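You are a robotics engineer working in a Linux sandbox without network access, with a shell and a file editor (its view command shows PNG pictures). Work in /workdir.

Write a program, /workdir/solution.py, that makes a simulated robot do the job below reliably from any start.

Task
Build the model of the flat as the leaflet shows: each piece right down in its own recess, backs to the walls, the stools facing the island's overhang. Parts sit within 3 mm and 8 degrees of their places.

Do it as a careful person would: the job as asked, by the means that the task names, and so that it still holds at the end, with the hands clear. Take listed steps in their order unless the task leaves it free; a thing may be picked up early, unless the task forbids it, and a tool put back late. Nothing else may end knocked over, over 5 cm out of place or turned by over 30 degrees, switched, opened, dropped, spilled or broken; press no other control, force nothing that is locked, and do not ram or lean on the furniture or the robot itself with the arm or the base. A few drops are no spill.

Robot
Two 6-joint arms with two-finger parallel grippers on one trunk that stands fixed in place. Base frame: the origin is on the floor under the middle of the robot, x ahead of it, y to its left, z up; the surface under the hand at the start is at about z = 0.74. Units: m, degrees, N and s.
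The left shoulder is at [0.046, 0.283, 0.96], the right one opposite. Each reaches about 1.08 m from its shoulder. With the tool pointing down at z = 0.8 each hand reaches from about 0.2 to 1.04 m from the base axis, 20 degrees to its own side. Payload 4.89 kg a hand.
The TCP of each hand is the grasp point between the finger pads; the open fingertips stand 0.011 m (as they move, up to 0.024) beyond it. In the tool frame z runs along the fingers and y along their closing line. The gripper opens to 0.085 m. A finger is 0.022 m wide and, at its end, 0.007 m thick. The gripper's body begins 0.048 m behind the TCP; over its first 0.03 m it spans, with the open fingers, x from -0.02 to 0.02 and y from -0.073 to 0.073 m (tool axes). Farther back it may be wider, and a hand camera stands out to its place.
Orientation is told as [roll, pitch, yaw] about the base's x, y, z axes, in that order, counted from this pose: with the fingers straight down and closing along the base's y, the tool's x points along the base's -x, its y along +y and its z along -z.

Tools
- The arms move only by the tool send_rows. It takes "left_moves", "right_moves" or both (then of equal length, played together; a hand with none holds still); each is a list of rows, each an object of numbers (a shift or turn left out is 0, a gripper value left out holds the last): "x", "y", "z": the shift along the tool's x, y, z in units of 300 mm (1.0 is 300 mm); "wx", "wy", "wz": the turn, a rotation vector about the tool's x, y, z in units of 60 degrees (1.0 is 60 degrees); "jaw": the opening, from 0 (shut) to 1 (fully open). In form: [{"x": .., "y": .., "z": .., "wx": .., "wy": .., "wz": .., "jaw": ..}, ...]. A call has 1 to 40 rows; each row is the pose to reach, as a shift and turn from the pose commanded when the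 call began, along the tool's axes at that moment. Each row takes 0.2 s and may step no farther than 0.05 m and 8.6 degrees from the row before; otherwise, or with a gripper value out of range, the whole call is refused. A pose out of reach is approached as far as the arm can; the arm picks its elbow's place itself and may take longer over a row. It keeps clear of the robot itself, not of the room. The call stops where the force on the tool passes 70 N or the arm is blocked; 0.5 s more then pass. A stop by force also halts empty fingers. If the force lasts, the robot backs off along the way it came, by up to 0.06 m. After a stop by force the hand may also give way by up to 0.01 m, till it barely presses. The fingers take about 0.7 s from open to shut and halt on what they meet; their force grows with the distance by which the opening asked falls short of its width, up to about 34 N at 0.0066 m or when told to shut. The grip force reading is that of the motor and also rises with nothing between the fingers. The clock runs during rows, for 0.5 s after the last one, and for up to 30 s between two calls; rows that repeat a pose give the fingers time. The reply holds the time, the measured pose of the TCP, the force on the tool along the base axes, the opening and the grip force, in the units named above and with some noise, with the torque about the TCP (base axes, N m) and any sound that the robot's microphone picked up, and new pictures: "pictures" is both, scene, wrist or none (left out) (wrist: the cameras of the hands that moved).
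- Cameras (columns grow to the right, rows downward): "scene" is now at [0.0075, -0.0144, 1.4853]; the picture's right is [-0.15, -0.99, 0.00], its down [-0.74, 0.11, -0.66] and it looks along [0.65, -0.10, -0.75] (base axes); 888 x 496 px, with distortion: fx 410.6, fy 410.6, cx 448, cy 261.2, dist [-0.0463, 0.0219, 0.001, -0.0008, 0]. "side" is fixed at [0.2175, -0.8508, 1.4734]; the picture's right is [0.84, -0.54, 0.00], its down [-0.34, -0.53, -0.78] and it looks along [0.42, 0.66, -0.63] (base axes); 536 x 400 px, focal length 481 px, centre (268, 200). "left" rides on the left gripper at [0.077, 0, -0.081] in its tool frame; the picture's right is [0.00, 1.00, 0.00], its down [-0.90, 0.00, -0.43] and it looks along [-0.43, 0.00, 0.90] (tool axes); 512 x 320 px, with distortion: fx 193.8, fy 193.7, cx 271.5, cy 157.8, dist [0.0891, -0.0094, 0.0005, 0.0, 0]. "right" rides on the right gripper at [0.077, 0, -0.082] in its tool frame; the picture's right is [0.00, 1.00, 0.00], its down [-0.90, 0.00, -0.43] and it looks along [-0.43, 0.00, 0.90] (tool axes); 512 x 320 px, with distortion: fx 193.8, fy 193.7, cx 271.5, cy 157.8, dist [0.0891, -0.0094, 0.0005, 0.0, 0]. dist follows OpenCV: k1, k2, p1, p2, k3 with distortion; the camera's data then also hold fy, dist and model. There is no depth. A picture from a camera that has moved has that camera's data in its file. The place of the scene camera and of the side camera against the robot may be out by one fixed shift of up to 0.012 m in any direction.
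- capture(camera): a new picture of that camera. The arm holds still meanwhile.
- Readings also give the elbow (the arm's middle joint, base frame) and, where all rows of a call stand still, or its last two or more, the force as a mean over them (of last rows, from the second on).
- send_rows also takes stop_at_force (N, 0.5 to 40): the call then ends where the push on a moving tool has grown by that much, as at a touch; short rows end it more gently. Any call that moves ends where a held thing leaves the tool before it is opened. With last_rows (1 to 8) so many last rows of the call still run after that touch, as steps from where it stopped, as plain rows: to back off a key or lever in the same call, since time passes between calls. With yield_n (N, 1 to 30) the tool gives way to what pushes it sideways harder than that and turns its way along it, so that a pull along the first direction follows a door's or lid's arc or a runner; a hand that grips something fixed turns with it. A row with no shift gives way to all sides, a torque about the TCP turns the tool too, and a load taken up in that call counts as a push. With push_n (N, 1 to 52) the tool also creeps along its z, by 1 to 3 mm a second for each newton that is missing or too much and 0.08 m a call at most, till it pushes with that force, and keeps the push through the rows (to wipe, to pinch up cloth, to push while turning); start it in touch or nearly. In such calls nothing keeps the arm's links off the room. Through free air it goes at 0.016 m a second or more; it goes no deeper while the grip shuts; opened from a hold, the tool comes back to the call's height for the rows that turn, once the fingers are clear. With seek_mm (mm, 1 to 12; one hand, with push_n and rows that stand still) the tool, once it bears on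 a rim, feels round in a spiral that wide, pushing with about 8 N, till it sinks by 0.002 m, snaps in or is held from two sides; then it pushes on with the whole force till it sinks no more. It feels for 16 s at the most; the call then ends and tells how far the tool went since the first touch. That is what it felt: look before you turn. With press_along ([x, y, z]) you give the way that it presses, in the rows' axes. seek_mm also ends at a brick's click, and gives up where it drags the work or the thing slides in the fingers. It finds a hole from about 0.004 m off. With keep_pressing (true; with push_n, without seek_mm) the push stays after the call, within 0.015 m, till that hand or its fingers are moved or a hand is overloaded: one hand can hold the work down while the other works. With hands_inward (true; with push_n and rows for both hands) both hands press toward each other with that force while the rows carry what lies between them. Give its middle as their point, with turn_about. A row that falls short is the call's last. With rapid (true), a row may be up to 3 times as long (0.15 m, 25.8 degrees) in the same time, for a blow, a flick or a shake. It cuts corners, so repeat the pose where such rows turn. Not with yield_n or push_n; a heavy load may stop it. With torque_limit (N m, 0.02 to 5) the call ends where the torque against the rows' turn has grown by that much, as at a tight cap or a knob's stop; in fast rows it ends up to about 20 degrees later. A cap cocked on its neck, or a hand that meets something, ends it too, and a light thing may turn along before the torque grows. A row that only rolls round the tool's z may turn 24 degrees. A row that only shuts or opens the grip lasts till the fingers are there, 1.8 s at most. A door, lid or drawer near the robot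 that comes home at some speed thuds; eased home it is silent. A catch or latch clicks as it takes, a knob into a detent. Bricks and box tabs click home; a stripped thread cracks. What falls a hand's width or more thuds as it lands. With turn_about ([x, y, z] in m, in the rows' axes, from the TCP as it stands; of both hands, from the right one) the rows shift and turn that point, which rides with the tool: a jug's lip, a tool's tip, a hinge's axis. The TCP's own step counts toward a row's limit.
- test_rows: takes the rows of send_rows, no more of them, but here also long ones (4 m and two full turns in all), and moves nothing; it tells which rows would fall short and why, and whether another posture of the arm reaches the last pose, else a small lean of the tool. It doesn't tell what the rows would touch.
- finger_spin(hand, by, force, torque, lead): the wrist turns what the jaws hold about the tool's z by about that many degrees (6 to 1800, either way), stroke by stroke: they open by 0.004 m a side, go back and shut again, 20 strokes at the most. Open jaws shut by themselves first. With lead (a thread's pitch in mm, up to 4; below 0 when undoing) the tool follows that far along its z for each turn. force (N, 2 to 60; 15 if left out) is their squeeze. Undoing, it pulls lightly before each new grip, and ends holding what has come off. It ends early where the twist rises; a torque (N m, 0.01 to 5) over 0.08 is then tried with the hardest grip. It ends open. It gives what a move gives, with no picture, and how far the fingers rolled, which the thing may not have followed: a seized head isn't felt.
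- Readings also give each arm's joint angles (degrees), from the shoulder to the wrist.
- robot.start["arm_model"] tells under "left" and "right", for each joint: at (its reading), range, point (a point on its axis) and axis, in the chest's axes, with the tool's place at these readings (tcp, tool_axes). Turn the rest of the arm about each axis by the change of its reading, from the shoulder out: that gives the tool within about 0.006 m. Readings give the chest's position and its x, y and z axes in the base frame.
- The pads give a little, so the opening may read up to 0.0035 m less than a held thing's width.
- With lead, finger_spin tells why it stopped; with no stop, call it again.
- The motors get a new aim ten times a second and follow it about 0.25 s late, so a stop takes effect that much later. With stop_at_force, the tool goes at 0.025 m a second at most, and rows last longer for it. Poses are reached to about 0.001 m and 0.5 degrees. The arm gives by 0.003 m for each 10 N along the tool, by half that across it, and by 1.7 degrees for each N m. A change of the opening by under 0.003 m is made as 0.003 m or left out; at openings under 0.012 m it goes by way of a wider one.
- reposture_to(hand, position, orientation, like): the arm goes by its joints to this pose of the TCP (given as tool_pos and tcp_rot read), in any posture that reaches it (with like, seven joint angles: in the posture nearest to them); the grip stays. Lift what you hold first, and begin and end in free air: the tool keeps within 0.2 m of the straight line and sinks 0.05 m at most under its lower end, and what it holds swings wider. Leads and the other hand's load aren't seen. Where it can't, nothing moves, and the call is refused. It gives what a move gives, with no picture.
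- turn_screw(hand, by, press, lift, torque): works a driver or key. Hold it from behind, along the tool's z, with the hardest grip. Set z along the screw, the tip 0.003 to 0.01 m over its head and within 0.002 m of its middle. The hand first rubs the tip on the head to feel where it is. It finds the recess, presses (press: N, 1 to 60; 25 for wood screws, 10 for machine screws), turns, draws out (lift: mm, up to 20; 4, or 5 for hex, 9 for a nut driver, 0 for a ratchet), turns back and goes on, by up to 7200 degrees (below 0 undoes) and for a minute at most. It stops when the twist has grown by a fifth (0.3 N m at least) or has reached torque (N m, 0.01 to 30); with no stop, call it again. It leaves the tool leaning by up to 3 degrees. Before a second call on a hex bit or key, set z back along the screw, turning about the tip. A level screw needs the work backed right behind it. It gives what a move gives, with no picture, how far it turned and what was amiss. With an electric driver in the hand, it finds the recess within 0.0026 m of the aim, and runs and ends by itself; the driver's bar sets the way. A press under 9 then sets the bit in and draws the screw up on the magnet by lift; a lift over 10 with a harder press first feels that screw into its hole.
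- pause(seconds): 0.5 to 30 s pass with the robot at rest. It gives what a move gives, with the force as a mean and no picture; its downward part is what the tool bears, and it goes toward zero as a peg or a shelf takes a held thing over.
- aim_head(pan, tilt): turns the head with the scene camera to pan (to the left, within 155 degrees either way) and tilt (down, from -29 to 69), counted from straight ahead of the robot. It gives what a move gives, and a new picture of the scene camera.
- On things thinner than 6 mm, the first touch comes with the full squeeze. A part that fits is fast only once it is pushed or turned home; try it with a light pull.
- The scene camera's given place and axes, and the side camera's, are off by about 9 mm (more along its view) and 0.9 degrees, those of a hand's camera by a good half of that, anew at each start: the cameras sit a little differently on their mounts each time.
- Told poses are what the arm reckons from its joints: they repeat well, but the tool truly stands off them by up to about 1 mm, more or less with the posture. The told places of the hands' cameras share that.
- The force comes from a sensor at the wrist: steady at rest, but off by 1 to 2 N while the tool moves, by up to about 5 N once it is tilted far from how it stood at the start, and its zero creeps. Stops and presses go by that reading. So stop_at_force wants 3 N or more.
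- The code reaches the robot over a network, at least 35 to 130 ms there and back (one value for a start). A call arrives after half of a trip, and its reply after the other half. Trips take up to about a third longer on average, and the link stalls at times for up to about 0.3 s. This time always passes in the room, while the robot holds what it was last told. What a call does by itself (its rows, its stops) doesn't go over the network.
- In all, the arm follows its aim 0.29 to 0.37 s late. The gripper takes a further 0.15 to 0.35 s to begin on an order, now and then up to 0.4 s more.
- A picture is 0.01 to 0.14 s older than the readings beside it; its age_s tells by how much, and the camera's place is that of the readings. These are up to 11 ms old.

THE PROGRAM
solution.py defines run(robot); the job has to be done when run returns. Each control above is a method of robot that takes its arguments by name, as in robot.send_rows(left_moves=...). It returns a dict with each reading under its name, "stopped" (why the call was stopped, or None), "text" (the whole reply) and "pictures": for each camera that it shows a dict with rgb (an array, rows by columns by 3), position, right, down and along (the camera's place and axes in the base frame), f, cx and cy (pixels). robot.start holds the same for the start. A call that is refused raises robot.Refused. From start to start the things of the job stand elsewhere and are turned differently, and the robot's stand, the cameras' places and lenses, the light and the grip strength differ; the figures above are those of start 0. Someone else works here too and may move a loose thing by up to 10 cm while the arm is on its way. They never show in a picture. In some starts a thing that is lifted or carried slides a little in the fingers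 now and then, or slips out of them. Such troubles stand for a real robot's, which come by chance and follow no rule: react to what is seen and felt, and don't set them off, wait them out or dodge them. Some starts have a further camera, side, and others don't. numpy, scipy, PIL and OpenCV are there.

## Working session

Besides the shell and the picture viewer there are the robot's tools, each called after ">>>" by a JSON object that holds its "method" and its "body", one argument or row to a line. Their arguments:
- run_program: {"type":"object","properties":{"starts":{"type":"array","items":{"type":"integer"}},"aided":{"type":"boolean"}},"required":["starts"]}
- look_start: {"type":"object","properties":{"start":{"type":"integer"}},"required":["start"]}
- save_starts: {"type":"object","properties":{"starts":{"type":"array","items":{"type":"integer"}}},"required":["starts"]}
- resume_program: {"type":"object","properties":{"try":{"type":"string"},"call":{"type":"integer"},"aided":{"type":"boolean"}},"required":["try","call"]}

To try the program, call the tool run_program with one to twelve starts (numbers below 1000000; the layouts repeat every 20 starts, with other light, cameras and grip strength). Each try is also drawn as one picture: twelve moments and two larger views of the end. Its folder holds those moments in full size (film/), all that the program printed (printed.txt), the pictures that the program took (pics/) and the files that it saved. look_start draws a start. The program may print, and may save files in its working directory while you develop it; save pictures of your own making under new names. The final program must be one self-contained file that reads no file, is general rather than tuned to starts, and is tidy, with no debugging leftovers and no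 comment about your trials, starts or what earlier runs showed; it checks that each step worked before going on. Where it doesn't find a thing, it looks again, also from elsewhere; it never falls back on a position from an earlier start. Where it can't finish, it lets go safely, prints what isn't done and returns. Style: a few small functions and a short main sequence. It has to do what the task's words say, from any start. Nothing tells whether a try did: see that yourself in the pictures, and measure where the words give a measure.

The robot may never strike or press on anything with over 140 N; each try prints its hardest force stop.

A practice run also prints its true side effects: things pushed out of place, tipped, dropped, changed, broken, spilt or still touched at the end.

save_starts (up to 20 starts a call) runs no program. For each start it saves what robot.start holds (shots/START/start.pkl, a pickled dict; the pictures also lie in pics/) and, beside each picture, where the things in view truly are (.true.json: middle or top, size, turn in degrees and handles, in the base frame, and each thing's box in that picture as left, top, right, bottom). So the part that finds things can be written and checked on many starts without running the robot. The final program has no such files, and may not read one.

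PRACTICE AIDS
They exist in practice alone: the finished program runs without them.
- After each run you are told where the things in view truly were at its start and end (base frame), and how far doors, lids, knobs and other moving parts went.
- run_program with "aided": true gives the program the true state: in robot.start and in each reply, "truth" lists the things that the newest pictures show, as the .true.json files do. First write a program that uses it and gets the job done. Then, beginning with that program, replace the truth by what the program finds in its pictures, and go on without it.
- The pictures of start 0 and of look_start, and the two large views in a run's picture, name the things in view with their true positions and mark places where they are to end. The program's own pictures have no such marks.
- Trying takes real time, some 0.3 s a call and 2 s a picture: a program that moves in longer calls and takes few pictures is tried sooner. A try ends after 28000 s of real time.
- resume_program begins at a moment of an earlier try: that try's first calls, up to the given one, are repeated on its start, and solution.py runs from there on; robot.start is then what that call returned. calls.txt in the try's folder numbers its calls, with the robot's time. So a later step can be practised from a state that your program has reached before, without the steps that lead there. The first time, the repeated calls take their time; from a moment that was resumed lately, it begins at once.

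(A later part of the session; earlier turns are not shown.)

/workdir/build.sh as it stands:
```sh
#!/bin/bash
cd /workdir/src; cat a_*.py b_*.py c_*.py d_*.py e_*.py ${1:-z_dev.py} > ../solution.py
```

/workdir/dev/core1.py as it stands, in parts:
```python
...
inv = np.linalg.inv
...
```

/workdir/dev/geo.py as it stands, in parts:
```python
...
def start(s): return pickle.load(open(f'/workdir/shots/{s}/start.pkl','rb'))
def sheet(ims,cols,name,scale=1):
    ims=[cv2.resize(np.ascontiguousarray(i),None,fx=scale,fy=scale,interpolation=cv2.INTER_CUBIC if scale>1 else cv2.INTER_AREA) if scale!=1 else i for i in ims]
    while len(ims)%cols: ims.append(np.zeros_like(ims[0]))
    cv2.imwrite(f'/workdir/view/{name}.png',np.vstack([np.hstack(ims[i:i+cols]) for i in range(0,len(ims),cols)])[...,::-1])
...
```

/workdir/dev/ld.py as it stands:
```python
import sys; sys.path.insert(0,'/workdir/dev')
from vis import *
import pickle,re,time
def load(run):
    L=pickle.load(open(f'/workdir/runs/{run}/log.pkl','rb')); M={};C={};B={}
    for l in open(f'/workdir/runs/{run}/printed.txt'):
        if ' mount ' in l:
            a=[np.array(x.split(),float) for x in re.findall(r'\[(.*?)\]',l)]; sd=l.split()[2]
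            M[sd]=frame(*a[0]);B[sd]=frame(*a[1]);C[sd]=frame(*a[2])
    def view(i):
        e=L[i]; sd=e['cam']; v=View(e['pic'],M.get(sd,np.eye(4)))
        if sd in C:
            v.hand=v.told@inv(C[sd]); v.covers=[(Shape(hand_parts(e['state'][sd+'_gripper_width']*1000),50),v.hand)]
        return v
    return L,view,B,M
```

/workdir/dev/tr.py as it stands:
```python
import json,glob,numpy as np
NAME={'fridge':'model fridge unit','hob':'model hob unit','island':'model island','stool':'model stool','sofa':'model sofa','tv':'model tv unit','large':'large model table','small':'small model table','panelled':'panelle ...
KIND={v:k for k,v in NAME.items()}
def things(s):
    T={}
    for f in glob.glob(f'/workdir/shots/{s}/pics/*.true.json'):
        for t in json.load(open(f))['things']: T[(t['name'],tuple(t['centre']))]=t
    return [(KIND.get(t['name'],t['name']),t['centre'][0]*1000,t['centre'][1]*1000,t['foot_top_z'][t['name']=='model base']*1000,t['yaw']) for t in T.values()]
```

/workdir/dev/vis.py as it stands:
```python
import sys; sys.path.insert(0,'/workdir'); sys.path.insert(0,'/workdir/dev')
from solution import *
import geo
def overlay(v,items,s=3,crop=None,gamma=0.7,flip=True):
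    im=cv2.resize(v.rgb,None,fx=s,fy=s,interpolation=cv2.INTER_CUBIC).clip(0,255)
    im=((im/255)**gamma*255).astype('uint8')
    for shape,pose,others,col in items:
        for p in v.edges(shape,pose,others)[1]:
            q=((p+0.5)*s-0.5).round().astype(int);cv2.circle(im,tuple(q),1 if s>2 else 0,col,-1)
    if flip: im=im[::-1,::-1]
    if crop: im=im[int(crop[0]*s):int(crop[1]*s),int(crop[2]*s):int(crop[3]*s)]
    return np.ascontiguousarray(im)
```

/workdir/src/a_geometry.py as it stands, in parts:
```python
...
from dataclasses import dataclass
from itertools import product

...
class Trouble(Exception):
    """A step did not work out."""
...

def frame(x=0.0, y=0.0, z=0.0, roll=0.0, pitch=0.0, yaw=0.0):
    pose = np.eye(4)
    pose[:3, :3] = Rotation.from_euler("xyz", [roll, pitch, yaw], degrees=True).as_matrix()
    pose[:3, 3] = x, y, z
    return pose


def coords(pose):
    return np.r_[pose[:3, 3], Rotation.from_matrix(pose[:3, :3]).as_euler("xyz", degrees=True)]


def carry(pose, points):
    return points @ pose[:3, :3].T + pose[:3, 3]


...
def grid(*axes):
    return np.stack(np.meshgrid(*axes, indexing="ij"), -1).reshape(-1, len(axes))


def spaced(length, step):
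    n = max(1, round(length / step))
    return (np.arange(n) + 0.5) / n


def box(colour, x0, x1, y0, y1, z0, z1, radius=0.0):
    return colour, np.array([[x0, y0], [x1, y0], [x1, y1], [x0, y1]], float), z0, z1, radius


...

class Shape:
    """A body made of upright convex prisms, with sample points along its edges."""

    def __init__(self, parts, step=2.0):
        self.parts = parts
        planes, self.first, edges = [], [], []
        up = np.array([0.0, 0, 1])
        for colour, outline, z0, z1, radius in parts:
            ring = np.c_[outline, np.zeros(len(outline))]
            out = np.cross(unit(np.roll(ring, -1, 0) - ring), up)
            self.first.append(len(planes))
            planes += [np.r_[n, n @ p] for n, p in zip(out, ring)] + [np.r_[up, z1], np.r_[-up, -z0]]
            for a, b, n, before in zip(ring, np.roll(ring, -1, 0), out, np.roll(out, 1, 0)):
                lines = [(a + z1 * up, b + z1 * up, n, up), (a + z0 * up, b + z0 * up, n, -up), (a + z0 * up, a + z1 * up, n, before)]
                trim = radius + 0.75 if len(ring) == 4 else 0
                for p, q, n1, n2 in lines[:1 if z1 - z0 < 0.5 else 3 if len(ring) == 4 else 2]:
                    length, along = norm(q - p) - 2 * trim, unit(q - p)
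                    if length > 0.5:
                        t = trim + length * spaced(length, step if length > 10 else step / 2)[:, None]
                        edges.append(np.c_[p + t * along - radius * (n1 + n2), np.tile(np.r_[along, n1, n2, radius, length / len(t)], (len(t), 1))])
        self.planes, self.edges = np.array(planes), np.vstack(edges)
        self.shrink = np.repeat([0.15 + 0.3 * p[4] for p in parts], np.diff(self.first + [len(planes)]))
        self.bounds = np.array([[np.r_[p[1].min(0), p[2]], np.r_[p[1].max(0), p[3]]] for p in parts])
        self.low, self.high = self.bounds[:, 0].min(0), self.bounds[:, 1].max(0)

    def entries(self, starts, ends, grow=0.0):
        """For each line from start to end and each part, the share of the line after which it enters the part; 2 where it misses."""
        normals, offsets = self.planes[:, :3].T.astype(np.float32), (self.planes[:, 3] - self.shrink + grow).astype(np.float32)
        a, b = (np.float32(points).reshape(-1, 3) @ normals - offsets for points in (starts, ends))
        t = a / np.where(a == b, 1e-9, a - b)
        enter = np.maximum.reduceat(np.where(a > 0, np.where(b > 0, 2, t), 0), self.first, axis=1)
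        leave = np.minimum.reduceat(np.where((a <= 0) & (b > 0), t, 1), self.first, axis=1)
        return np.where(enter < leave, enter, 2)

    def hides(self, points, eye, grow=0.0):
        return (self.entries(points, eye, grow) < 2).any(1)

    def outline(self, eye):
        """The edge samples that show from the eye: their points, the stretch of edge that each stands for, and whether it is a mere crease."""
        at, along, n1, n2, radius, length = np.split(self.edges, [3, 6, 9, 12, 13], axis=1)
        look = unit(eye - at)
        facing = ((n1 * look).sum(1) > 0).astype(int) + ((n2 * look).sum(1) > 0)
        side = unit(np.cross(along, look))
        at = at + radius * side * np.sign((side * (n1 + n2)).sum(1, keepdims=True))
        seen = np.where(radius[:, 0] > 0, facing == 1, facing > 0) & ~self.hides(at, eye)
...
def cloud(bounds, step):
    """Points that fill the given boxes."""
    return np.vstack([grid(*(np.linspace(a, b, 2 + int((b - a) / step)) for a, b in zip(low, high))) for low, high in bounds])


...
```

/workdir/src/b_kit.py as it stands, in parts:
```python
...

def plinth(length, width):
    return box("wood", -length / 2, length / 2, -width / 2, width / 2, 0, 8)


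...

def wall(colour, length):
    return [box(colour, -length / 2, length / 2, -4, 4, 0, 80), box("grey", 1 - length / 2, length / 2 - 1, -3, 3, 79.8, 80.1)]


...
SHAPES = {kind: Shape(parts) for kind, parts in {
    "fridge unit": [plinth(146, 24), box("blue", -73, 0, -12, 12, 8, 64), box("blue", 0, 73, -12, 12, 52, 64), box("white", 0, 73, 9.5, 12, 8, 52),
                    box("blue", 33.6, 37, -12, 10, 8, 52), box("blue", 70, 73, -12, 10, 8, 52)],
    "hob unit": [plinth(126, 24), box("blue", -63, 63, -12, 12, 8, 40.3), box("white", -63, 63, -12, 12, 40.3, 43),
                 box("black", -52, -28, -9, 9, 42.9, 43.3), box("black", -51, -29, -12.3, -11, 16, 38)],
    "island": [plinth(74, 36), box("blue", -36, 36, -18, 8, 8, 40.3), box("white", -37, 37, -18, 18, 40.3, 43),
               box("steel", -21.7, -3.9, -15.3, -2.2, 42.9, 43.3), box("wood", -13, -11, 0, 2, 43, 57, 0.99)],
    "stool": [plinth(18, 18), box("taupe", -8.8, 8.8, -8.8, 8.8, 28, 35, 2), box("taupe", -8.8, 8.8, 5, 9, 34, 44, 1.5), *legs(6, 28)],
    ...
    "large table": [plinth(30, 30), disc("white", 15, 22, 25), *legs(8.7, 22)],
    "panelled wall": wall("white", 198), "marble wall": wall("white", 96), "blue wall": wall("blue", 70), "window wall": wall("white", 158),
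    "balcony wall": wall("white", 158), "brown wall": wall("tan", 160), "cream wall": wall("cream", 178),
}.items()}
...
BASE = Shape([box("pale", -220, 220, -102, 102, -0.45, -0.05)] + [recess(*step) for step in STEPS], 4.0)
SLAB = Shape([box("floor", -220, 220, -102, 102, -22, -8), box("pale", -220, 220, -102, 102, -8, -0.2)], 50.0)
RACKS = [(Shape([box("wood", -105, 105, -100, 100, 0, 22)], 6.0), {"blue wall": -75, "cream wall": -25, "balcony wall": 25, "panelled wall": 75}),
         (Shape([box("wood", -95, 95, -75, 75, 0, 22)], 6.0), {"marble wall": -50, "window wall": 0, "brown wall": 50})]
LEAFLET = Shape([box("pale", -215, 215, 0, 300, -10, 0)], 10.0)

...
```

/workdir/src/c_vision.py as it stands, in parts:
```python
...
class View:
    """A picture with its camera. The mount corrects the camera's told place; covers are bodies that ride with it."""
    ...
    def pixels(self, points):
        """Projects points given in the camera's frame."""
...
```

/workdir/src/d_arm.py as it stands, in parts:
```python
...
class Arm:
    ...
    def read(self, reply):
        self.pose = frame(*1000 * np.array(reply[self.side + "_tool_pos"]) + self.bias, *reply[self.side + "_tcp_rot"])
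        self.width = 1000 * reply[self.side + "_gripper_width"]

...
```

View /workdir/view/faces.png

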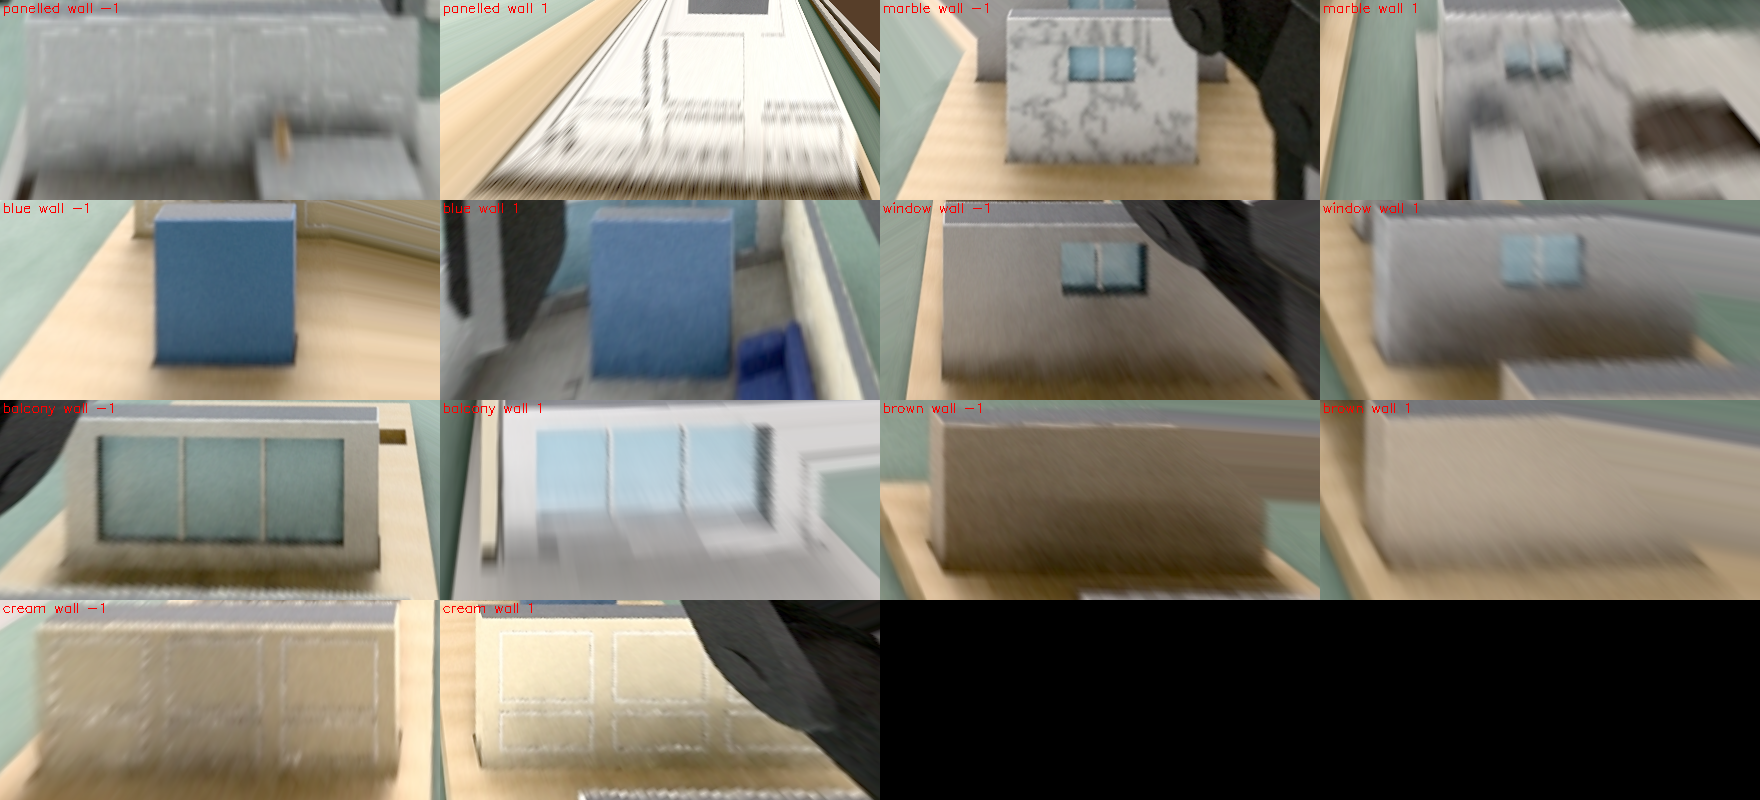

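```bash
cd /workdir; dev/go <<'E'
C=pickle.load(open('dev/colours.pkl','rb'))
print(type(C),len(C))
for k,v in sorted(C.items()):
    v=np.vstack(v) if isinstance(v,list) else np.array(v)
    if len(v)<300: continue
    q=np.percentile(v,[7,50,93],axis=0)
    print(f'{str(k):34s}',len(v),' '.join(f'{q[0,i]:5.2f}/{q[1,i]:5.2f}/{q[2,i]:5.2f}' for i in range(v.shape[1])))
E
```

```text
<class 'dict'> 43
balcony wall:grey                  840  0.14/ 0.17/ 0.19  0.12/ 0.14/ 0.16 -0.37/-0.02/ 0.21
balcony wall:white                 2040  0.00/ 0.18/ 0.27 -0.06/ 0.05/ 0.13 -0.44/ 0.09/ 0.47
base:floor                         7080  0.24/ 0.38/ 0.56 -0.38/-0.11/ 0.03 -1.65/-0.74/-0.08
base:pale                          7320  0.20/ 0.21/ 0.23  0.05/ 0.06/ 0.07  0.07/ 0.50/ 0.62
blue wall:blue                     1980 -0.35/-0.19/ 0.03  0.30/ 0.40/ 0.44 -0.91/-0.62/-0.14
blue wall:grey                     960  0.13/ 0.16/ 0.18  0.11/ 0.15/ 0.19 -0.33/-0.10/ 0.11
brown wall:grey                    300  0.16/ 0.18/ 0.27  0.05/ 0.15/ 0.17 -0.16/-0.06/ 0.16
brown wall:tan                     2220  0.26/ 0.35/ 0.45 -0.46/-0.15/-0.03 -1.10/-0.49/ 0.07
cream wall:cream                   2760  0.22/ 0.27/ 0.33 -0.24/-0.11/-0.02 -0.58/-0.05/ 0.37
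cream wall:grey                    1380  0.15/ 0.17/ 0.20  0.09/ 0.14/ 0.16 -0.31/-0.04/ 0.20
fridge unit:blue                   3660 -0.09/ 0.03/ 0.09  0.14/ 0.28/ 0.32 -0.52/ 0.28/ 0.58
fridge unit:white                  2460  0.16/ 0.19/ 0.21  0.06/ 0.08/ 0.11 -0.24/ 0.16/ 0.49
fridge unit:wood                   480  0.29/ 0.36/ 0.41 -0.45/-0.27/-0.19 -0.78/-0.24/-0.02
hand:black                         8100 -0.01/ 0.16/ 0.24 -0.07/ 0.08/ 0.17 -2.32/-1.30/ 0.26
hob unit:black                     2760 -0.33/ 0.20/ 0.26 -0.05/ 0.14/ 0.24 -1.87/-1.03/ 0.15
hob unit:blue                      3420 -0.17/ 0.00/ 0.11  0.16/ 0.28/ 0.34 -0.46/ 0.05/ 0.38
hob unit:white                     3360  0.18/ 0.20/ 0.24  0.06/ 0.10/ 0.12  0.52/ 0.72/ 0.84
hob unit:wood                      1020  0.18/ 0.36/ 0.41 -0.69/-0.30/ 0.08 -0.94/-0.43/ 0.07
island:blue                        3660 -0.11/ 0.00/ 0.11  0.20/ 0.27/ 0.33 -0.53/ 0.08/ 0.38
island:steel                       3300  0.15/ 0.18/ 0.23  0.04/ 0.14/ 0.16 -0.33/-0.04/ 0.66
island:white                       3900  0.17/ 0.20/ 0.24  0.06/ 0.10/ 0.12  0.56/ 0.70/ 0.81
island:wood                        3000  0.27/ 0.35/ 0.40 -0.37/-0.16/-0.04 -0.76/ 0.02/ 0.24
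large table:white                  2100  0.16/ 0.19/ 0.20  0.06/ 0.10/ 0.12  0.53/ 0.66/ 0.80
large table:wood                   2160  0.28/ 0.34/ 0.38 -0.36/-0.18/-0.08 -0.45/-0.01/ 0.29
marble wall:grey                   720  0.15/ 0.18/ 0.21  0.11/ 0.15/ 0.17 -0.22/-0.10/ 0.35
marble wall:white                  2220  0.15/ 0.20/ 0.24  0.03/ 0.07/ 0.13 -0.23/ 0.15/ 0.54
panelled wall:grey                 480  0.13/ 0.16/ 0.19  0.11/ 0.15/ 0.17 -0.41/-0.12/ 0.48
panelled wall:white                2340  0.13/ 0.20/ 0.25  0.00/ 0.07/ 0.11 -0.32/ 0.16/ 0.49
rack:wood                          7320  0.30/ 0.36/ 0.42 -0.51/-0.19/-0.09 -0.78/-0.00/ 0.45
slab:floor                         4380  0.11/ 0.31/ 0.54 -0.96/-0.67/-0.25 -1.78/-1.26/-0.49
slab:pale                          2760  0.17/ 0.20/ 0.23 -0.07/-0.01/ 0.05 -0.70/-0.42/ 0.05
small table:white                  3960  0.17/ 0.19/ 0.23  0.06/ 0.10/ 0.12  0.56/ 0.68/ 0.78
small table:wood                   3540  0.32/ 0.35/ 0.39 -0.36/-0.20/-0.14 -0.26/ 0.01/ 0.21
sofa:navy                          2220 -0.54/-0.15/-0.05  0.68/ 0.79/ 1.00 -1.80/-0.85/-0.47
sofa:wood                          1260  0.29/ 0.35/ 0.40 -0.59/-0.23/-0.06 -0.98/-0.46/ 0.01
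stool:taupe                        4080  0.23/ 0.25/ 0.28 -0.10/-0.01/ 0.01 -0.55/ 0.06/ 0.29
stool:wood                         3780  0.30/ 0.36/ 0.39 -0.37/-0.20/-0.13 -0.30/ 0.02/ 0.23
table:green                        8100 -0.04/-0.00/ 0.04 -0.03/-0.00/ 0.02 -0.40/ 0.00/ 0.16
tv unit:white                      960  0.17/ 0.19/ 0.23  0.02/ 0.09/ 0.11 -0.26/ 0.30/ 0.64
tv unit:wood                       480  0.32/ 0.38/ 0.55 -0.57/-0.22/-0.10 -0.49/-0.23/ 0.11
window wall:grey                   660  0.16/ 0.18/ 0.22  0.09/ 0.15/ 0.17 -0.27/-0.11/ 0.05
window wall:white                  2880  0.05/ 0.22/ 0.28 -0.01/ 0.08/ 0.15 -0.88/-0.14/ 0.35
```

```bash
cd /workdir; cp -r src src_v14; python - <<'E'
import re
p='src/a_geometry.py'; s=open(p).read()
s=s.replace('''def frame(x=0.0, y=0.0, z=0.0, roll=0.0, pitch=0.0, yaw=0.0):
    pose = np.eye(4)
    pose[:3, :3] = Rotation.from_euler("xyz", [roll, pitch, yaw], degrees=True).as_matrix()
    pose[:3, 3] = x, y, z
    return pose
''','''def frame(x=0.0, y=0.0, z=0.0, roll=0.0, pitch=0.0, yaw=0.0):
    """A pose from its coordinates; arrays of coordinates give a stack of poses."""
    values = np.stack(np.broadcast_arrays(x, y, z, roll, pitch, yaw), -1).astype(float)
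    pose = np.tile(np.eye(4), values.shape[:-1] + (1, 1))
    pose[..., :3, :3] = Rotation.from_euler("xyz", values[..., 3:], degrees=True).as_matrix()
    pose[..., :3, 3] = values[..., :3]
    return pose
''')
s=s.replace('''    return points @ pose[:3, :3].T + pose[:3, 3]
''','''    moved = np.atleast_2d(points) @ np.swapaxes(pose[..., :3, :3], -1, -2) + pose[..., None, :3, 3]
    return moved if np.ndim(points) > 1 else moved[..., 0, :]
''')
s=s.replace("from itertools import product","from functools import cached_property\nfrom itertools import product")
s=s.replace('''for p, q, n1, n2 in lines[:1 if z1 - z0 < 0.5 else 3 if len(ring) == 4 else 2]:''','''for p, q, n1, n2 in lines[:0 if colour == "glass" else 1 if z1 - z0 < 0.5 else 3 if len(ring) == 4 else 2]:''')
s=s.replace('''        self.low, self.high = self.bounds[:, 0].min(0), self.bounds[:, 1].max(0)
''','''        self.low, self.high = self.bounds[:, 0].min(0), self.bounds[:, 1].max(0)
        self.middle, self.corners = (self.low + self.high) / 2, grid(*zip(self.low, self.high))

    @cached_property
    def skin(self):
        """Samples of the surface: their points, their colours, and the area that each shows toward each of DIRECTIONS."""
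        size, faces = self.high - self.low, []
        step = np.sqrt(size @ np.roll(size, 1) / 300)
        for (colour, outline, *_), (low, high) in zip(self.parts, self.bounds):
            for axis, side in product(range(3), (0, 1)):
                shares = grid(*([side] if i == axis else spaced(high[i] - low[i], step) for i in range(3)))
                normal, area = np.eye(3)[axis] * (2 * side - 1), np.prod(np.delete(high - low, axis)) / len(shares)
                if len(outline) > 4:
                    shares[:, :2] = 0.5 + (shares[:, :2] - 0.5) * np.sqrt(1 - 2 * (shares[:, 1::-1] - 0.5) ** 2)
                if area > step ** 2 / 40:
                    faces += [(at + 0.03 * normal, list(COLOURS).index(colour), area * normal) for at in low + shares * (high - low)]
        at, colour, area = map(np.array, zip(*faces))
        shown = np.array([np.maximum(area @ way, 0) * ~self.hides(at, at + 1000 * way, 0.15) for way in DIRECTIONS])
        keep = shown.any(0)
        return np.float32(at[keep]), colour[keep], np.float32(shown[:, keep])
''')
s=s.replace('''class Shape:''','''DIRECTIONS = frame(0, 0, 0, 0, np.degrees(np.arccos(1 - 2 * spaced(200, 1))), 137.5 * np.arange(200))[:, :3, 2]


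class Shape:''')
open(p,'w').write(s)

p='src/b_kit.py'; s=open(p).read()
s=s.replace('''def plinth(''','''# Colours against the table's, in logarithms: red over green, blue over green, brightness in full light; then how much the first two vary.
COLOURS = {"green": (0, 0, 0.05, 0.04, 0.035), "pale": (0.21, 0.05, 0.5, 0.035, 0.045), "white": (0.19, 0.09, 0.65, 0.04, 0.05),
           "blue": (0, 0.28, 0.4, 0.08, 0.06), "slate": (-0.17, 0.39, -0.2, 0.13, 0.07), "navy": (-0.2, 0.8, -0.6, 0.2, 0.16),
           "wood": (0.35, -0.22, 0.2, 0.055, 0.13), "taupe": (0.25, -0.02, 0.15, 0.04, 0.055), "grey": (0.17, 0.14, 0, 0.035, 0.04),
           "black": (0.18, 0.12, -1, 0.1, 0.1), "cream": (0.27, -0.11, 0.4, 0.045, 0.08), "tan": (0.35, -0.18, 0, 0.07, 0.14),
           "floor": (0.38, -0.15, -0.5, 0.12, 0.22), "glass": (-0.02, 0.14, 0.35, 0.07, 0.07)}


def plinth(''')
s=s.replace('''def wall(colour, length):
    return [box(colour, -length / 2, length / 2, -4, 4, 0, 80), box("grey", 1 - length / 2, length / 2 - 1, -3, 3, 79.8, 80.1)]
''','''def wall(colour, length, *panes):
    glass = [box("glass", -half, half, -4.1, 4.1, low, high) for half, low, high in panes]
    return [box(colour, -length / 2, length / 2, -4, 4, 0, 80), box("grey", 1 - length / 2, length / 2 - 1, -3, 3, 79.8, 80.1), *glass]
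''')
s=s.replace('''"marble wall": wall("white", 96), "blue wall": wall("blue", 70), "window wall": wall("white", 158),
    "balcony wall": wall("white", 158),''','''"marble wall": wall("white", 96, (16, 49, 67)), "blue wall": wall("slate", 70),
    "window wall": wall("white", 158, (20, 49, 72)), "balcony wall": wall("white", 158, (62, 20, 71)),
   ''')
s=s.replace('box("steel"','box("grey"')
open(p,'w').write(s)
E
cat > src/c_z_search.py <<'E'
# ---------------------------------------------------------------- finding things by their colours

FAR = 2000.0
RANDOM = np.random.default_rng(0)


class Backdrop:
    """A picture's colours, and how far the table and the known bodies explain them."""

    def __init__(self, view, bodies=()):
        red, green, blue = np.moveaxis(np.log(view.rgb + 8), 2, 0)
        tone = np.dstack([red - green, blue - green, (red + green + blue) / 3])
        table = (tone[..., 0] < -0.08) & (tone[..., 0] + tone[..., 1] < -0.18)
        if table.sum() < 200:
            raise Trouble("the table does not show")
        palette = np.float32(list(COLOURS.values()))
        off = (tone - np.median(tone[table], 0))[:, :, None] - palette[:, :3]
        misfit = np.square(off[..., :2] / palette[:, 3:]).sum(3) + np.square(off[..., 2] / np.where(off[..., 2] > 0, 0.2, 0.55))
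        self.view, self.likeness = view, 1 / (1 + np.square(misfit / 6))
        self.explained, self.depth = self.likeness[..., 0].copy(), np.full(table.shape, FAR, np.float32)
        lens = np.r_[np.c_[np.diag(view.focal), view.centre], [[0, 0, 1]]]
        rays = cv2.undistortPoints(np.float32(grid(*map(range, table.shape))[:, None, ::-1].copy()), lens, view.dist)
        self.rays = np.dstack([rays.reshape(*table.shape, 2), np.ones(table.shape)])
        top = cv2.erode(np.uint8(self.explained > 0.7), np.ones((7, 7)))
        self.known = cv2.dilate(cv2.fillConvexPoly(top, cv2.convexHull(cv2.findNonZero(top)), 1), np.ones((5, 5))) > 0
        for shape, pose in [*view.covers, *bodies]:
            self.add(shape, pose)

    def add(self, shape, pose):
        local = inv(self.view.pose) @ pose
        uv = self.view.pixels(carry(local, cloud([(shape.low, shape.high)], 40)))
        (left, top), (right, bottom) = np.clip([uv.min(0) - 1, uv.max(0) + 2], 0, self.depth.shape[::-1]).astype(int)
        region = np.s_[top:bottom, left:right]
        if self.depth[region].size:
            entries = FAR * shape.entries(inv(local)[:3, 3], carry(inv(local), FAR * self.rays[region]), 0.15).reshape(*self.depth[region].shape, -1)
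            colour = np.array([list(COLOURS).index(part[0]) for part in shape.parts])[entries.argmin(2)]
            front = entries.min(2) < self.depth[region]
            self.depth[region][front] = entries.min(2)[front]
            self.explained[region][front] = np.take_along_axis(self.likeness[region], colour[..., None], 2)[front, 0]
            self.known[region] |= front

    def gain(self, shape, poses):
        """For each pose, how many more pixels the shape explains there, and how many it covers."""
        at, colour, shown = shape.skin
        local = inv(self.view.pose) @ poses
        points = carry(np.float32(local), at)
        area = shown[((inv(local)[:, :3, 3] - shape.middle) @ DIRECTIONS.T).argmax(1)] * np.square(self.view.focal[0] / np.maximum(points[..., 2], 20))
        uv = np.rint(self.view.pixels(points)).astype(int)
        u, v = (np.clip(uv[..., i], 0, self.depth.shape[1 - i] - 1) for i in (0, 1))
        area *= (u == uv[..., 0]) & (v == uv[..., 1]) & self.known[v, u] & (points[..., 2] < self.depth[v, u] + 2)
        return (area * (self.likeness[v, u, colour] - self.explained[v, u])).sum(1), area.sum(1)

    def spots(self, shape, height, step, count):
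        """Places at this height that lie behind unexplained pixels of the shape's colours."""
        like = self.likeness[..., np.unique(shape.skin[1])].max(2) - self.explained
        rays = self.rays[cv2.erode(np.uint8((like > 0.5) & self.known), np.ones((2, 2))) > 0] @ self.view.pose[:3, :3].T
        rays, eye = rays[rays[:, 2] < -0.2], self.view.pose[:3, 3]
        cells = np.unique(np.rint((eye + rays * (height - eye[2]) / rays[:, 2:])[:, :2] / step), axis=0)
        return step * RANDOM.permutation(cells)[:count]


def gains(backdrops, shape, poses):
    return np.hstack([sum(np.array(backdrop.gain(shape, part)) for backdrop in backdrops) for part in np.array_split(poses, 1 + len(poses) // 400)])


def nudged(shape, poses, moves):
    """The poses after shifts and turns about the shape's middle, along the base frame's axes."""
    middle = frame(*carry(poses, shape.middle).T)
    return middle @ frame(*moves.T) @ inv(middle) @ poses


def climb(backdrops, shape, poses, spread, keep=12, rounds=7):
    """Improves the most promising poses by ever smaller random steps. Returns them, best first, with their gains and areas."""
    poses = poses[np.argsort(-gains(backdrops, shape, poses)[0])[:keep]]
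    for scale in np.geomspace(1, 0.15, rounds):
        trials = np.repeat(poses, 24, 0)
        trials = nudged(shape, trials, RANDOM.normal(size=(len(trials), 6)) * spread * scale * (np.arange(len(trials))[:, None] % 24 > 0))
        poses = trials[gains(backdrops, shape, trials)[0].reshape(-1, 24).argmax(1) + 24 * np.arange(len(poses))]
    gain, area = gains(backdrops, shape, poses)
    order = np.argsort(-gain)
    return poses[order], gain[order], area[order]


def seek(backdrops, shape, stance):
    """Searches the pictures for a shape that stands as in the stance, at any place and turn."""
    size = norm(shape.high[:2] - shape.low[:2])
    step, middle = 3 + size / 20, carry(stance, shape.middle)
    spots = np.vstack([backdrop.spots(shape, middle[2], step, 300) for backdrop in backdrops])
    if not len(spots):
        return stance, 0.0, 0.0
    x, y, yaw = np.c_[np.repeat(spots, 12, 0), np.tile(30 * np.arange(12), len(spots)) + RANDOM.uniform(0, 30, 12 * len(spots))].T
    poses = climb(backdrops, shape, frame(x, y, 0, 0, 0, yaw) @ frame(*-middle[:2]) @ stance, [step, step, 0, 0, 0, 10], 24)[0]
    poses = nudged(shape, np.repeat(poses[:1], 4, 0), grid([0], [0], [0], [0], [0], [0, 90, 180, 270]))
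    poses, gain, area = climb(backdrops, shape, poses, [step / 2, step / 2, 0, 0, 0, 4])
    return poses[0], gain[0], gain[0] / (area[0] + 10)


E
mv src/c_vision.py src/c_a_vision.py; ./build.sh; dev/go <<'E'
import tr
def moved(parts,x,y,z): return [(c,o+[x,y],z0+z,z1+z,r) for c,o,z0,z1,r in parts]
FULL=Shape(BASE.parts+SLAB.parts,4)
RK=[Shape(r.parts+sum((moved(SHAPES[k].parts,0,y,12) for k,y in w.items()),[]),6) for r,w in RACKS]
t=time.time()
for k,s in [*SHAPES.items(),('base',FULL),('leaf',LEAFLET),('r0',RK[0]),('r1',RK[1])]: print(k,len(s.skin[0]),end='; ')
print(time.time()-t)
ims=[]
for s in (1,2,4,5,6,7,8,9):
    L=pickle.load(open(f'runs/014_start{s}/log.pkl','rb')); v=View(L[0]['pic']); t=time.time()
    b=Backdrop(v); t1=time.time()-t
    items=[];o=[]
    for name,sh,st in (('base',FULL,frame(z=762)),('leaf',LEAFLET,frame(z=740,roll=62)),('r0',RK[0],frame(z=740)),('r1',RK[1],frame(z=740))):
        p,g,q=seek([b],sh,st); b.add(sh,p); items.append((sh,p,[],(255,0,0))); o.append(f'{name} {coords(p)[[0,1,5]].round()} {g:.0f} {q:.2f}')
    print(s,*o,f'{t1:.1f} {time.time()-t:.1f}',[np.round(x[1:]) for x in tr.things(s) if x[0]=='base'])
    ims.append(overlay(v,items,1,flip=False)[40:440,100:750])
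    if s in(1,2): ims.append(np.uint8(255*np.dstack([b.explained,b.explained,b.known]))[40:440,100:750])
geo.sheet(ims,3,'seek')
E
```

```text
fridge unit 721; hob unit 606; island 575; stool 575; sofa 1086; tv unit 447; small table 580; large table 740; panelled wall 591; marble wall 544; blue wall 622; window wall 579; balcony wall 559; brown wall 574; cream wall 598; base 717; leaf 628; r0 689; r1 724; 1.7656755447387695
1 base [221. -68. -93.] 3949 0.15 leaf [466. 546. -76.] 1681 0.22 r0 [277. 139. 180.] 7007 0.71 r1 [268. -42.   0.] 5500 0.82 0.4 1.8 [array([ 680., -103.,  762.,  -91.])]
2 base [ 652. -134.  -92.] 11853 0.72 leaf [ 835. -135.  -89.] 6291 0.77 r0 [707. 258. -68.] 5316 0.69 r1 [ 686. -488.   27.] 1035 0.52 0.3 1.7 [array([ 644., -149.,  762.,  -86.])]
4 base [ 685. -256.  -88.] 7929 0.53 leaf [ 822. -266.  -91.] 5001 0.47 r0 [653. 121. -83.] 4892 0.53 r1 [ 698. -644.   -3.] 1193 0.49 0.4 1.8 [array([ 679., -244.,  762.,  -89.])]
5 base [ 633. -300.  -87.] 8322 0.77 leaf [ 809. -334.  -82.] 4388 0.69 r0 [ 671.   90. -105.] 3992 0.64 r1 [ 970. -198.  164.] 32 0.23 0.3 1.6 [array([ 624., -309.,  762.,  -88.])]
6 base [ 694. -105.  -85.] 9229 0.61 leaf [ 834. -183.  -90.] 5209 0.50 r0 [790. 284. -58.] 4186 0.55 r1 [ 734. -510.  -85.] 2577 0.53 0.4 1.8 [array([673., -99., 762., -87.])]Traceback (most recent call last):
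  File "/tmp/go_3353.py", line 13, in <module>
    b=Backdrop(v); t1=time.time()-t
  File "/workdir/solution.py", line 432, in __init__
    self.known = cv2.dilate(cv2.fillConvexPoly(top, cv2.convexHull(cv2.findNonZero(top)), 1), np.ones((5, 5))) > 0
                                                    ~~~~~~~~~~~~~~^^^^^^^^^^^^^^^^^^^^^^
cv2.error: OpenCV(4.12.0) /io/opencv/modules/imgproc/src/convhull.cpp:143: error: (-215:Assertion failed) total >= 0 && (depth == CV_32F || depth == CV_32S) in function 'convexHull'
```

```bash
cd /workdir; dev/go <<'E'
o=[]
for s in range(20):
    S=geo.start(s); r=[]
    for cam in ('scene','left','right'):
        red,green,blue=np.moveaxis(np.log(S['pictures'][cam]['rgb']+8.0),2,0)
        tone=np.dstack([red-green,blue-green,(red+green+blue)/3])
        m=(tone[...,0]<-0.08)&(tone[...,1]<0.0)&(tone[...,0]+tone[...,1]<-0.18)
        r.append(np.r_[m.mean(),np.median(tone[m],0)])
    o.append(r)
o=np.array(o); print(o.min(0)); print(o.max(0))
E
```

```text
[[ 0.1  -0.24 -0.16  4.43]
 [ 0.22 -0.24 -0.18  4.55]
 [ 0.24 -0.24 -0.18  4.47]]
[[ 0.22 -0.15 -0.07  4.77]
 [ 0.39 -0.1  -0.04  5.06]
 [ 0.46 -0.14 -0.07  4.92]]
```

```bash
cd /workdir; sed -i 's/table = (tone\[..., 0\] < -0.08) \& (tone\[..., 0\] + tone\[..., 1\] < -0.18)/table = (tone[..., 0] < -0.04) \& (tone[..., 1] < 0.02) \& (tone[..., 0] + tone[..., 1] < -0.18)/' src/c_z_search.py; ./build.sh; cat > dev/t1.py <<'E'
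from ld import *
import tr
def moved(parts,x,y,z): return [(c,o+[x,y],z0+z,z1+z,r) for c,o,z0,z1,r in parts]
FULL=Shape(BASE.parts+SLAB.parts,4)
RK=[Shape(r.parts+sum((moved(SHAPES[k].parts,0,y,12) for k,y in w.items()),[]),6) for r,w in RACKS]
ims=[]
for s in (1,2,4,5,6,7,8,9):
    L=pickle.load(open(f'runs/014_start{s}/log.pkl','rb')); v=View(L[0]['pic']); t=time.time()
    b=Backdrop(v); t1=time.time()-t
    items=[];o=[]
    for name,sh,st in (('base',FULL,frame(z=762)),('leaf',LEAFLET,frame(z=740,roll=62)),('r0',RK[0],frame(z=740)),('r1',RK[1],frame(z=740))):
        p,g,q=seek([b],sh,st); b.add(sh,p); items.append((sh,p,[],(255,0,0))); o.append(f'{name} {coords(p)[[0,1,5]].round()} {g:.0f} {q:.2f}')
    print(s,*o,f'{t1:.1f} {time.time()-t:.1f}',[np.round(x[1:]) for x in tr.things(s) if x[0]=='base'])
    ims.append(overlay(v,items,1,flip=False)[40:440,100:750])
    if s in(1,2): ims.append(np.uint8(255*np.dstack([b.explained,b.explained,b.known]))[40:440,100:750])
geo.sheet(ims[:9],3,'seek')
E
python dev/t1.py
```

```text
1 base [ 695. -104.  -90.] 7992 0.82 leaf [812. -90. -89.] 6601 0.81 r0 [684. 254. -89.] 4053 0.75 r1 [ 820. -465.  -87.] 1559 0.71 0.4 2.4 [array([ 680., -103.,  762.,  -91.])]
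2 base [ 657. -135.  -87.] 12311 0.85 leaf [ 824. -135.  -93.] 6814 0.82 r0 [705. 265. -68.] 5815 0.75 r1 [733. 252. 109.] 241 0.06 0.4 1.8 [array([ 644., -149.,  762.,  -86.])]
4 base [ 679. -257.  -88.] 12546 0.83 leaf [ 835. -270.  -88.] 8636 0.83 r0 [651. 125. -81.] 6513 0.71 r1 [ 687. -640.   -0.] 1362 0.60 0.3 1.7 [array([ 679., -244.,  762.,  -89.])]
5 base [ 634. -301.  -87.] 9250 0.88 leaf [ 807. -331.  -83.] 5108 0.80 r0 [ 670.   90. -105.] 4520 0.72 r1 [ 945. -206.  -95.] 15 0.12 0.3 1.6 [array([ 624., -309.,  762.,  -88.])]
6 base [ 690. -117.  -87.] 13109 0.87 leaf [ 837. -186.  -89.] 8675 0.83 r0 [790. 285. -63.] 5182 0.75 r1 [ 728. -495.  -88.] 2237 0.69 0.4 1.9 [array([673., -99., 762., -87.])]
7 base [ 541. -141.  -89.] 10918 0.91 leaf [ 672. -128.  -86.] 7581 0.84 r0 [591. 246. -97.] 4048 0.74 r1 [ 618. -501.  -99.] 1112 0.73 0.3 1.6 [array([ 531., -146.,  762.,  -91.])]
8 base [ 610. -247.  -91.] 10480 0.85 leaf [ 807. -207.  -90.] 5732 0.80 r0 [700. 138. -85.] 4820 0.69 r1 [ 735. -600.  -19.] 783 0.58 0.4 1.8 [array([ 609., -246.,  762.,  -90.])]
9 base [ 547. -157.  -89.] 13136 0.88 leaf [ 672. -156.  -89.] 10523 0.84 r0 [557. 200. -88.] 5880 0.77 r1 [ 610. -502.  -99.] 1415 0.72 0.3 1.7 [array([ 549., -153.,  762.,  -88.])]
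```

View /workdir/view/seek.png

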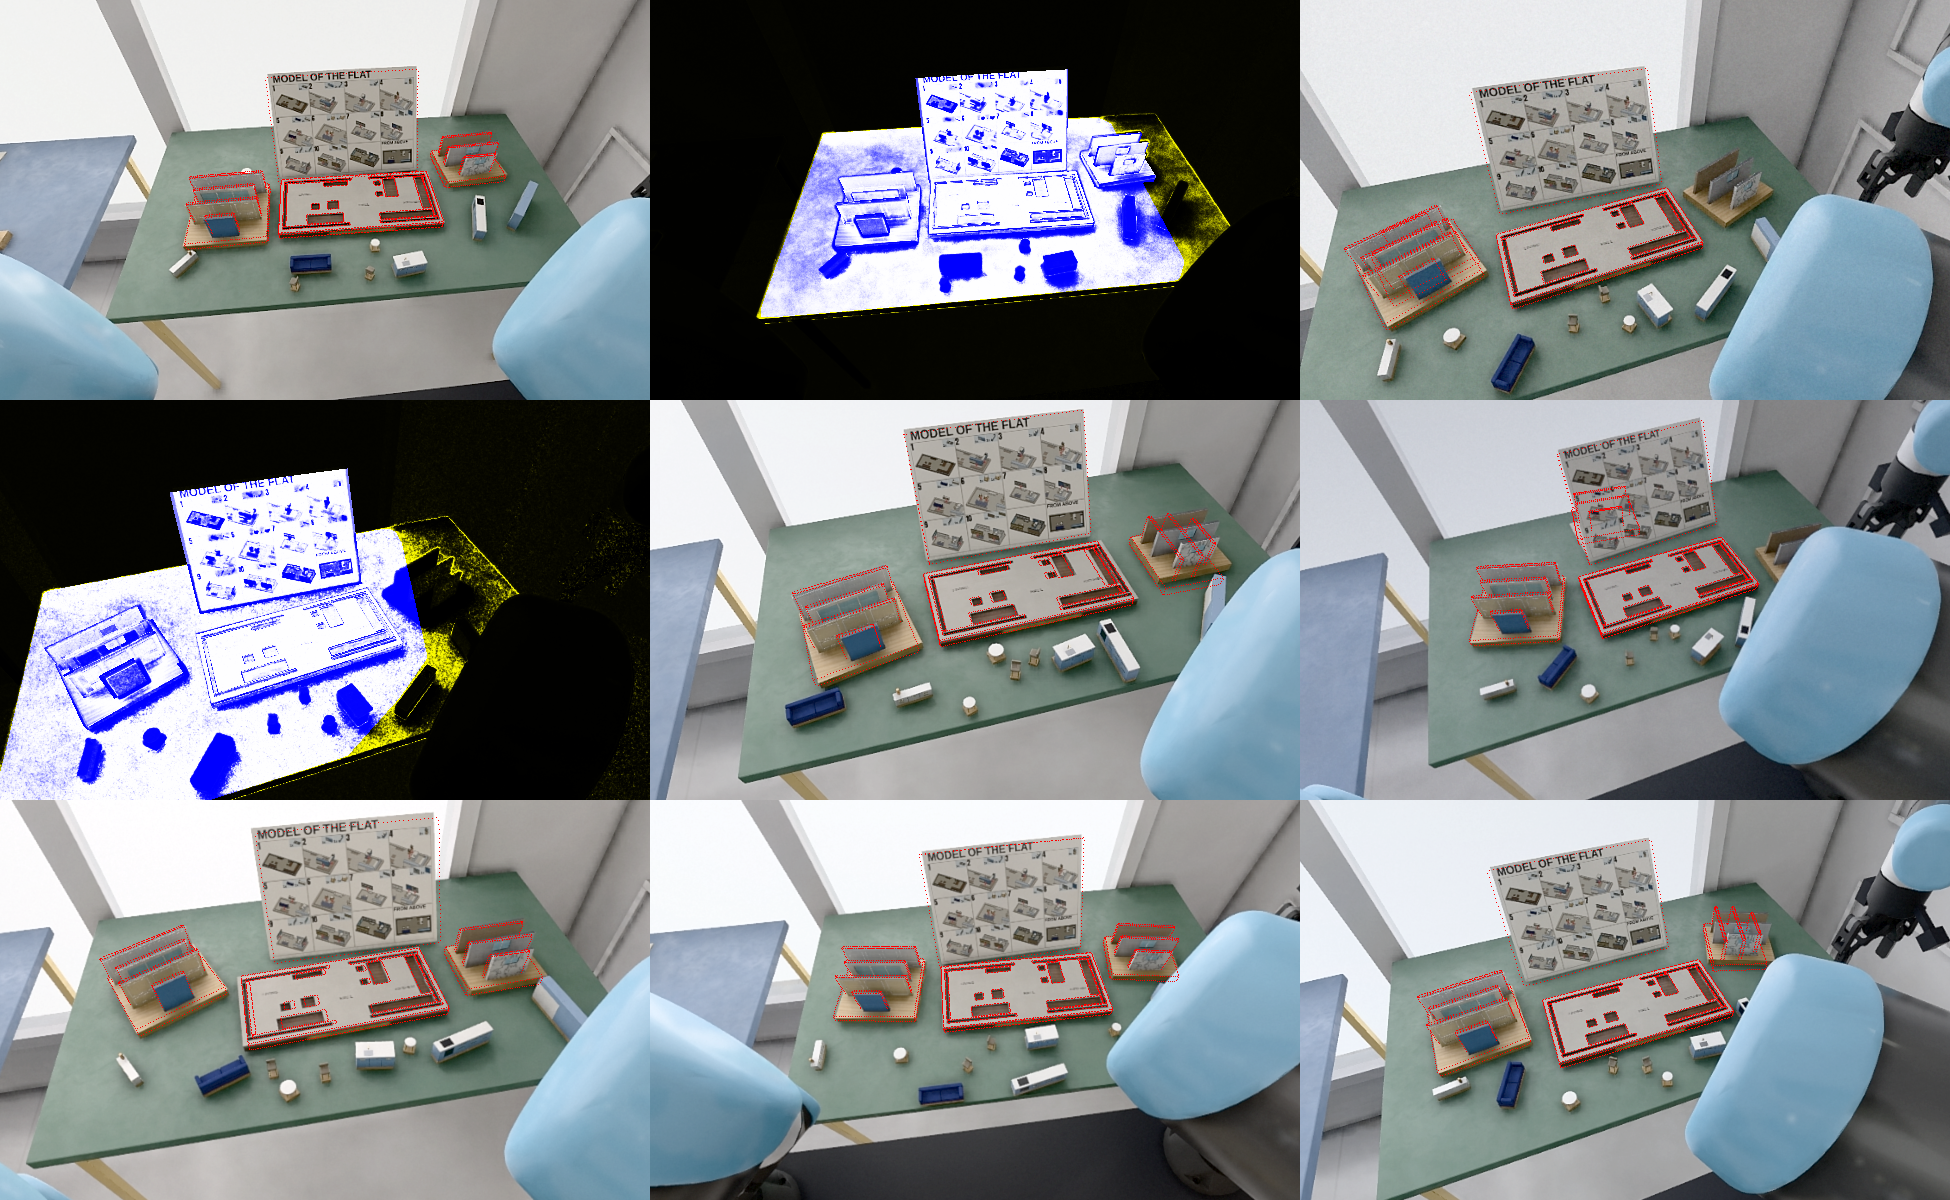

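```bash
cd /workdir; python - <<'E'
p='src/c_z_search.py'; s=open(p).read()
s=s.replace("np.log(view.rgb + 8), 2, 0)","np.log(cv2.GaussianBlur(view.rgb, (0, 0), 0.6) + 8), 2, 0)")
s=s.replace("np.square(off[..., :2] / palette[:, 3:]).sum(3) + np.square(off[..., 2] / np.where(off[..., 2] > 0, 0.2, 0.55))","np.square(off[..., :2] / palette[:, 3:5]).sum(3) + np.square(off[..., 2] / np.where(off[..., 2] > 0, 0.2, palette[:, 5]))")
s=s.replace("cv2.erode(np.uint8(self.explained > 0.7), np.ones((7, 7)))","cv2.erode(np.uint8(cv2.blur(self.explained, (3, 3)) > 0.6), np.ones((5, 5)))")
open(p,'w').write(s)
p='src/b_kit.py'; s=open(p).read()
a=s.index('# Colours against'); b=s.index('def plinth')
s=s[:a]+'''# Colours against the table's, in logarithms: red over green, blue over green and brightness; then how far the first two vary and shade lowers the third.
COLOURS = {"green": (0, 0, 0.1, 0.045, 0.04, 0.9), "pale": (0.21, 0.05, 0.5, 0.035, 0.045, 0.55), "white": (0.19, 0.09, 0.65, 0.04, 0.05, 0.6),
           "blue": (0, 0.28, 0.4, 0.08, 0.06, 0.6), "slate": (-0.17, 0.39, -0.2, 0.13, 0.07, 0.55), "navy": (-0.2, 0.8, -0.6, 0.2, 0.16, 0.8),
           "wood": (0.35, -0.22, 0.2, 0.055, 0.13, 0.7), "taupe": (0.25, -0.02, 0.15, 0.04, 0.055, 0.55), "grey": (0.17, 0.14, 0, 0.035, 0.04, 0.3),
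           "black": (0.18, 0.12, -1, 0.1, 0.1, 0.8), "cream": (0.27, -0.11, 0.4, 0.045, 0.08, 0.7), "tan": (0.35, -0.18, 0, 0.07, 0.14, 0.7),
           "floor": (0.38, -0.15, -0.5, 0.12, 0.22, 0.8), "glass": (-0.02, 0.14, 0.35, 0.07, 0.07, 0.6)}


'''+s[b:]
s=s.replace('box("pale", -215, 215, 0, 300, -10, 0)','box("pale", -215, 215, 0, 312, -6, 0)')
open(p,'w').write(s)
E
./build.sh; python dev/t1.py
```

```text
1 base [ 694. -106.  -91.] 8398 0.86 leaf [783. -89. -88.] 6751 0.81 r0 [683. 256. -89.] 4109 0.76 r1 [ 823. -470.  -83.] 2287 0.75 0.4 2.5 [array([ 680., -103.,  762.,  -91.])]
2 base [ 657. -134.  -87.] 12797 0.88 leaf [ 855. -135.   66.] 6711 0.66 r0 [706. 260. -68.] 5782 0.75 r1 [ 708. -500.  -68.] 2350 0.62 0.4 1.8 [array([ 644., -149.,  762.,  -86.])]
4 base [ 678. -258.  -89.] 12947 0.86 leaf [ 828. -260.  -93.] 8338 0.79 r0 [654. 126. -80.] 6538 0.71 r1 [ 707. -664.  -91.] 3560 0.73 0.3 1.8 [array([ 679., -244.,  762.,  -89.])]
5 base [ 632. -300.  -87.] 9664 0.89 leaf [ 813. -318.  -89.] 5260 0.73 r0 [ 670.   90. -104.] 4534 0.73 r1 [ 977. -205. -100.] 6 0.09 0.4 1.7 [array([ 624., -309.,  762.,  -88.])]
6 base [ 690. -107.  -86.] 13410 0.88 leaf [ 834. -174.  -89.] 9129 0.79 r0 [791. 277. -58.] 5230 0.68 r1 [ 729. -504.  -86.] 3698 0.73 0.3 1.7 [array([673., -99., 762., -87.])]
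7 base [ 542. -140.  -89.] 10968 0.91 leaf [ 675. -131.  -85.] 7314 0.83 r0 [591. 246. -97.] 4073 0.75 r1 [ 621. -505.  -96.] 2565 0.74 0.3 1.6 [array([ 531., -146.,  762.,  -91.])]
8 base [ 611. -248.  -92.] 10759 0.87 leaf [ 809. -208.  -90.] 5849 0.77 r0 [696. 138. -88.] 4832 0.69 r1 [ 729. -608. -109.] 1218 0.65 0.3 1.6 [array([ 609., -246.,  762.,  -90.])]
9 base [ 546. -157.  -89.] 13344 0.90 leaf [ 655. -158.  -88.] 10546 0.81 r0 [556. 196. -88.] 5889 0.77 r1 [ 614. -507.  -93.] 3078 0.74 0.3 1.6 [array([ 549., -153.,  762.,  -88.])]
```

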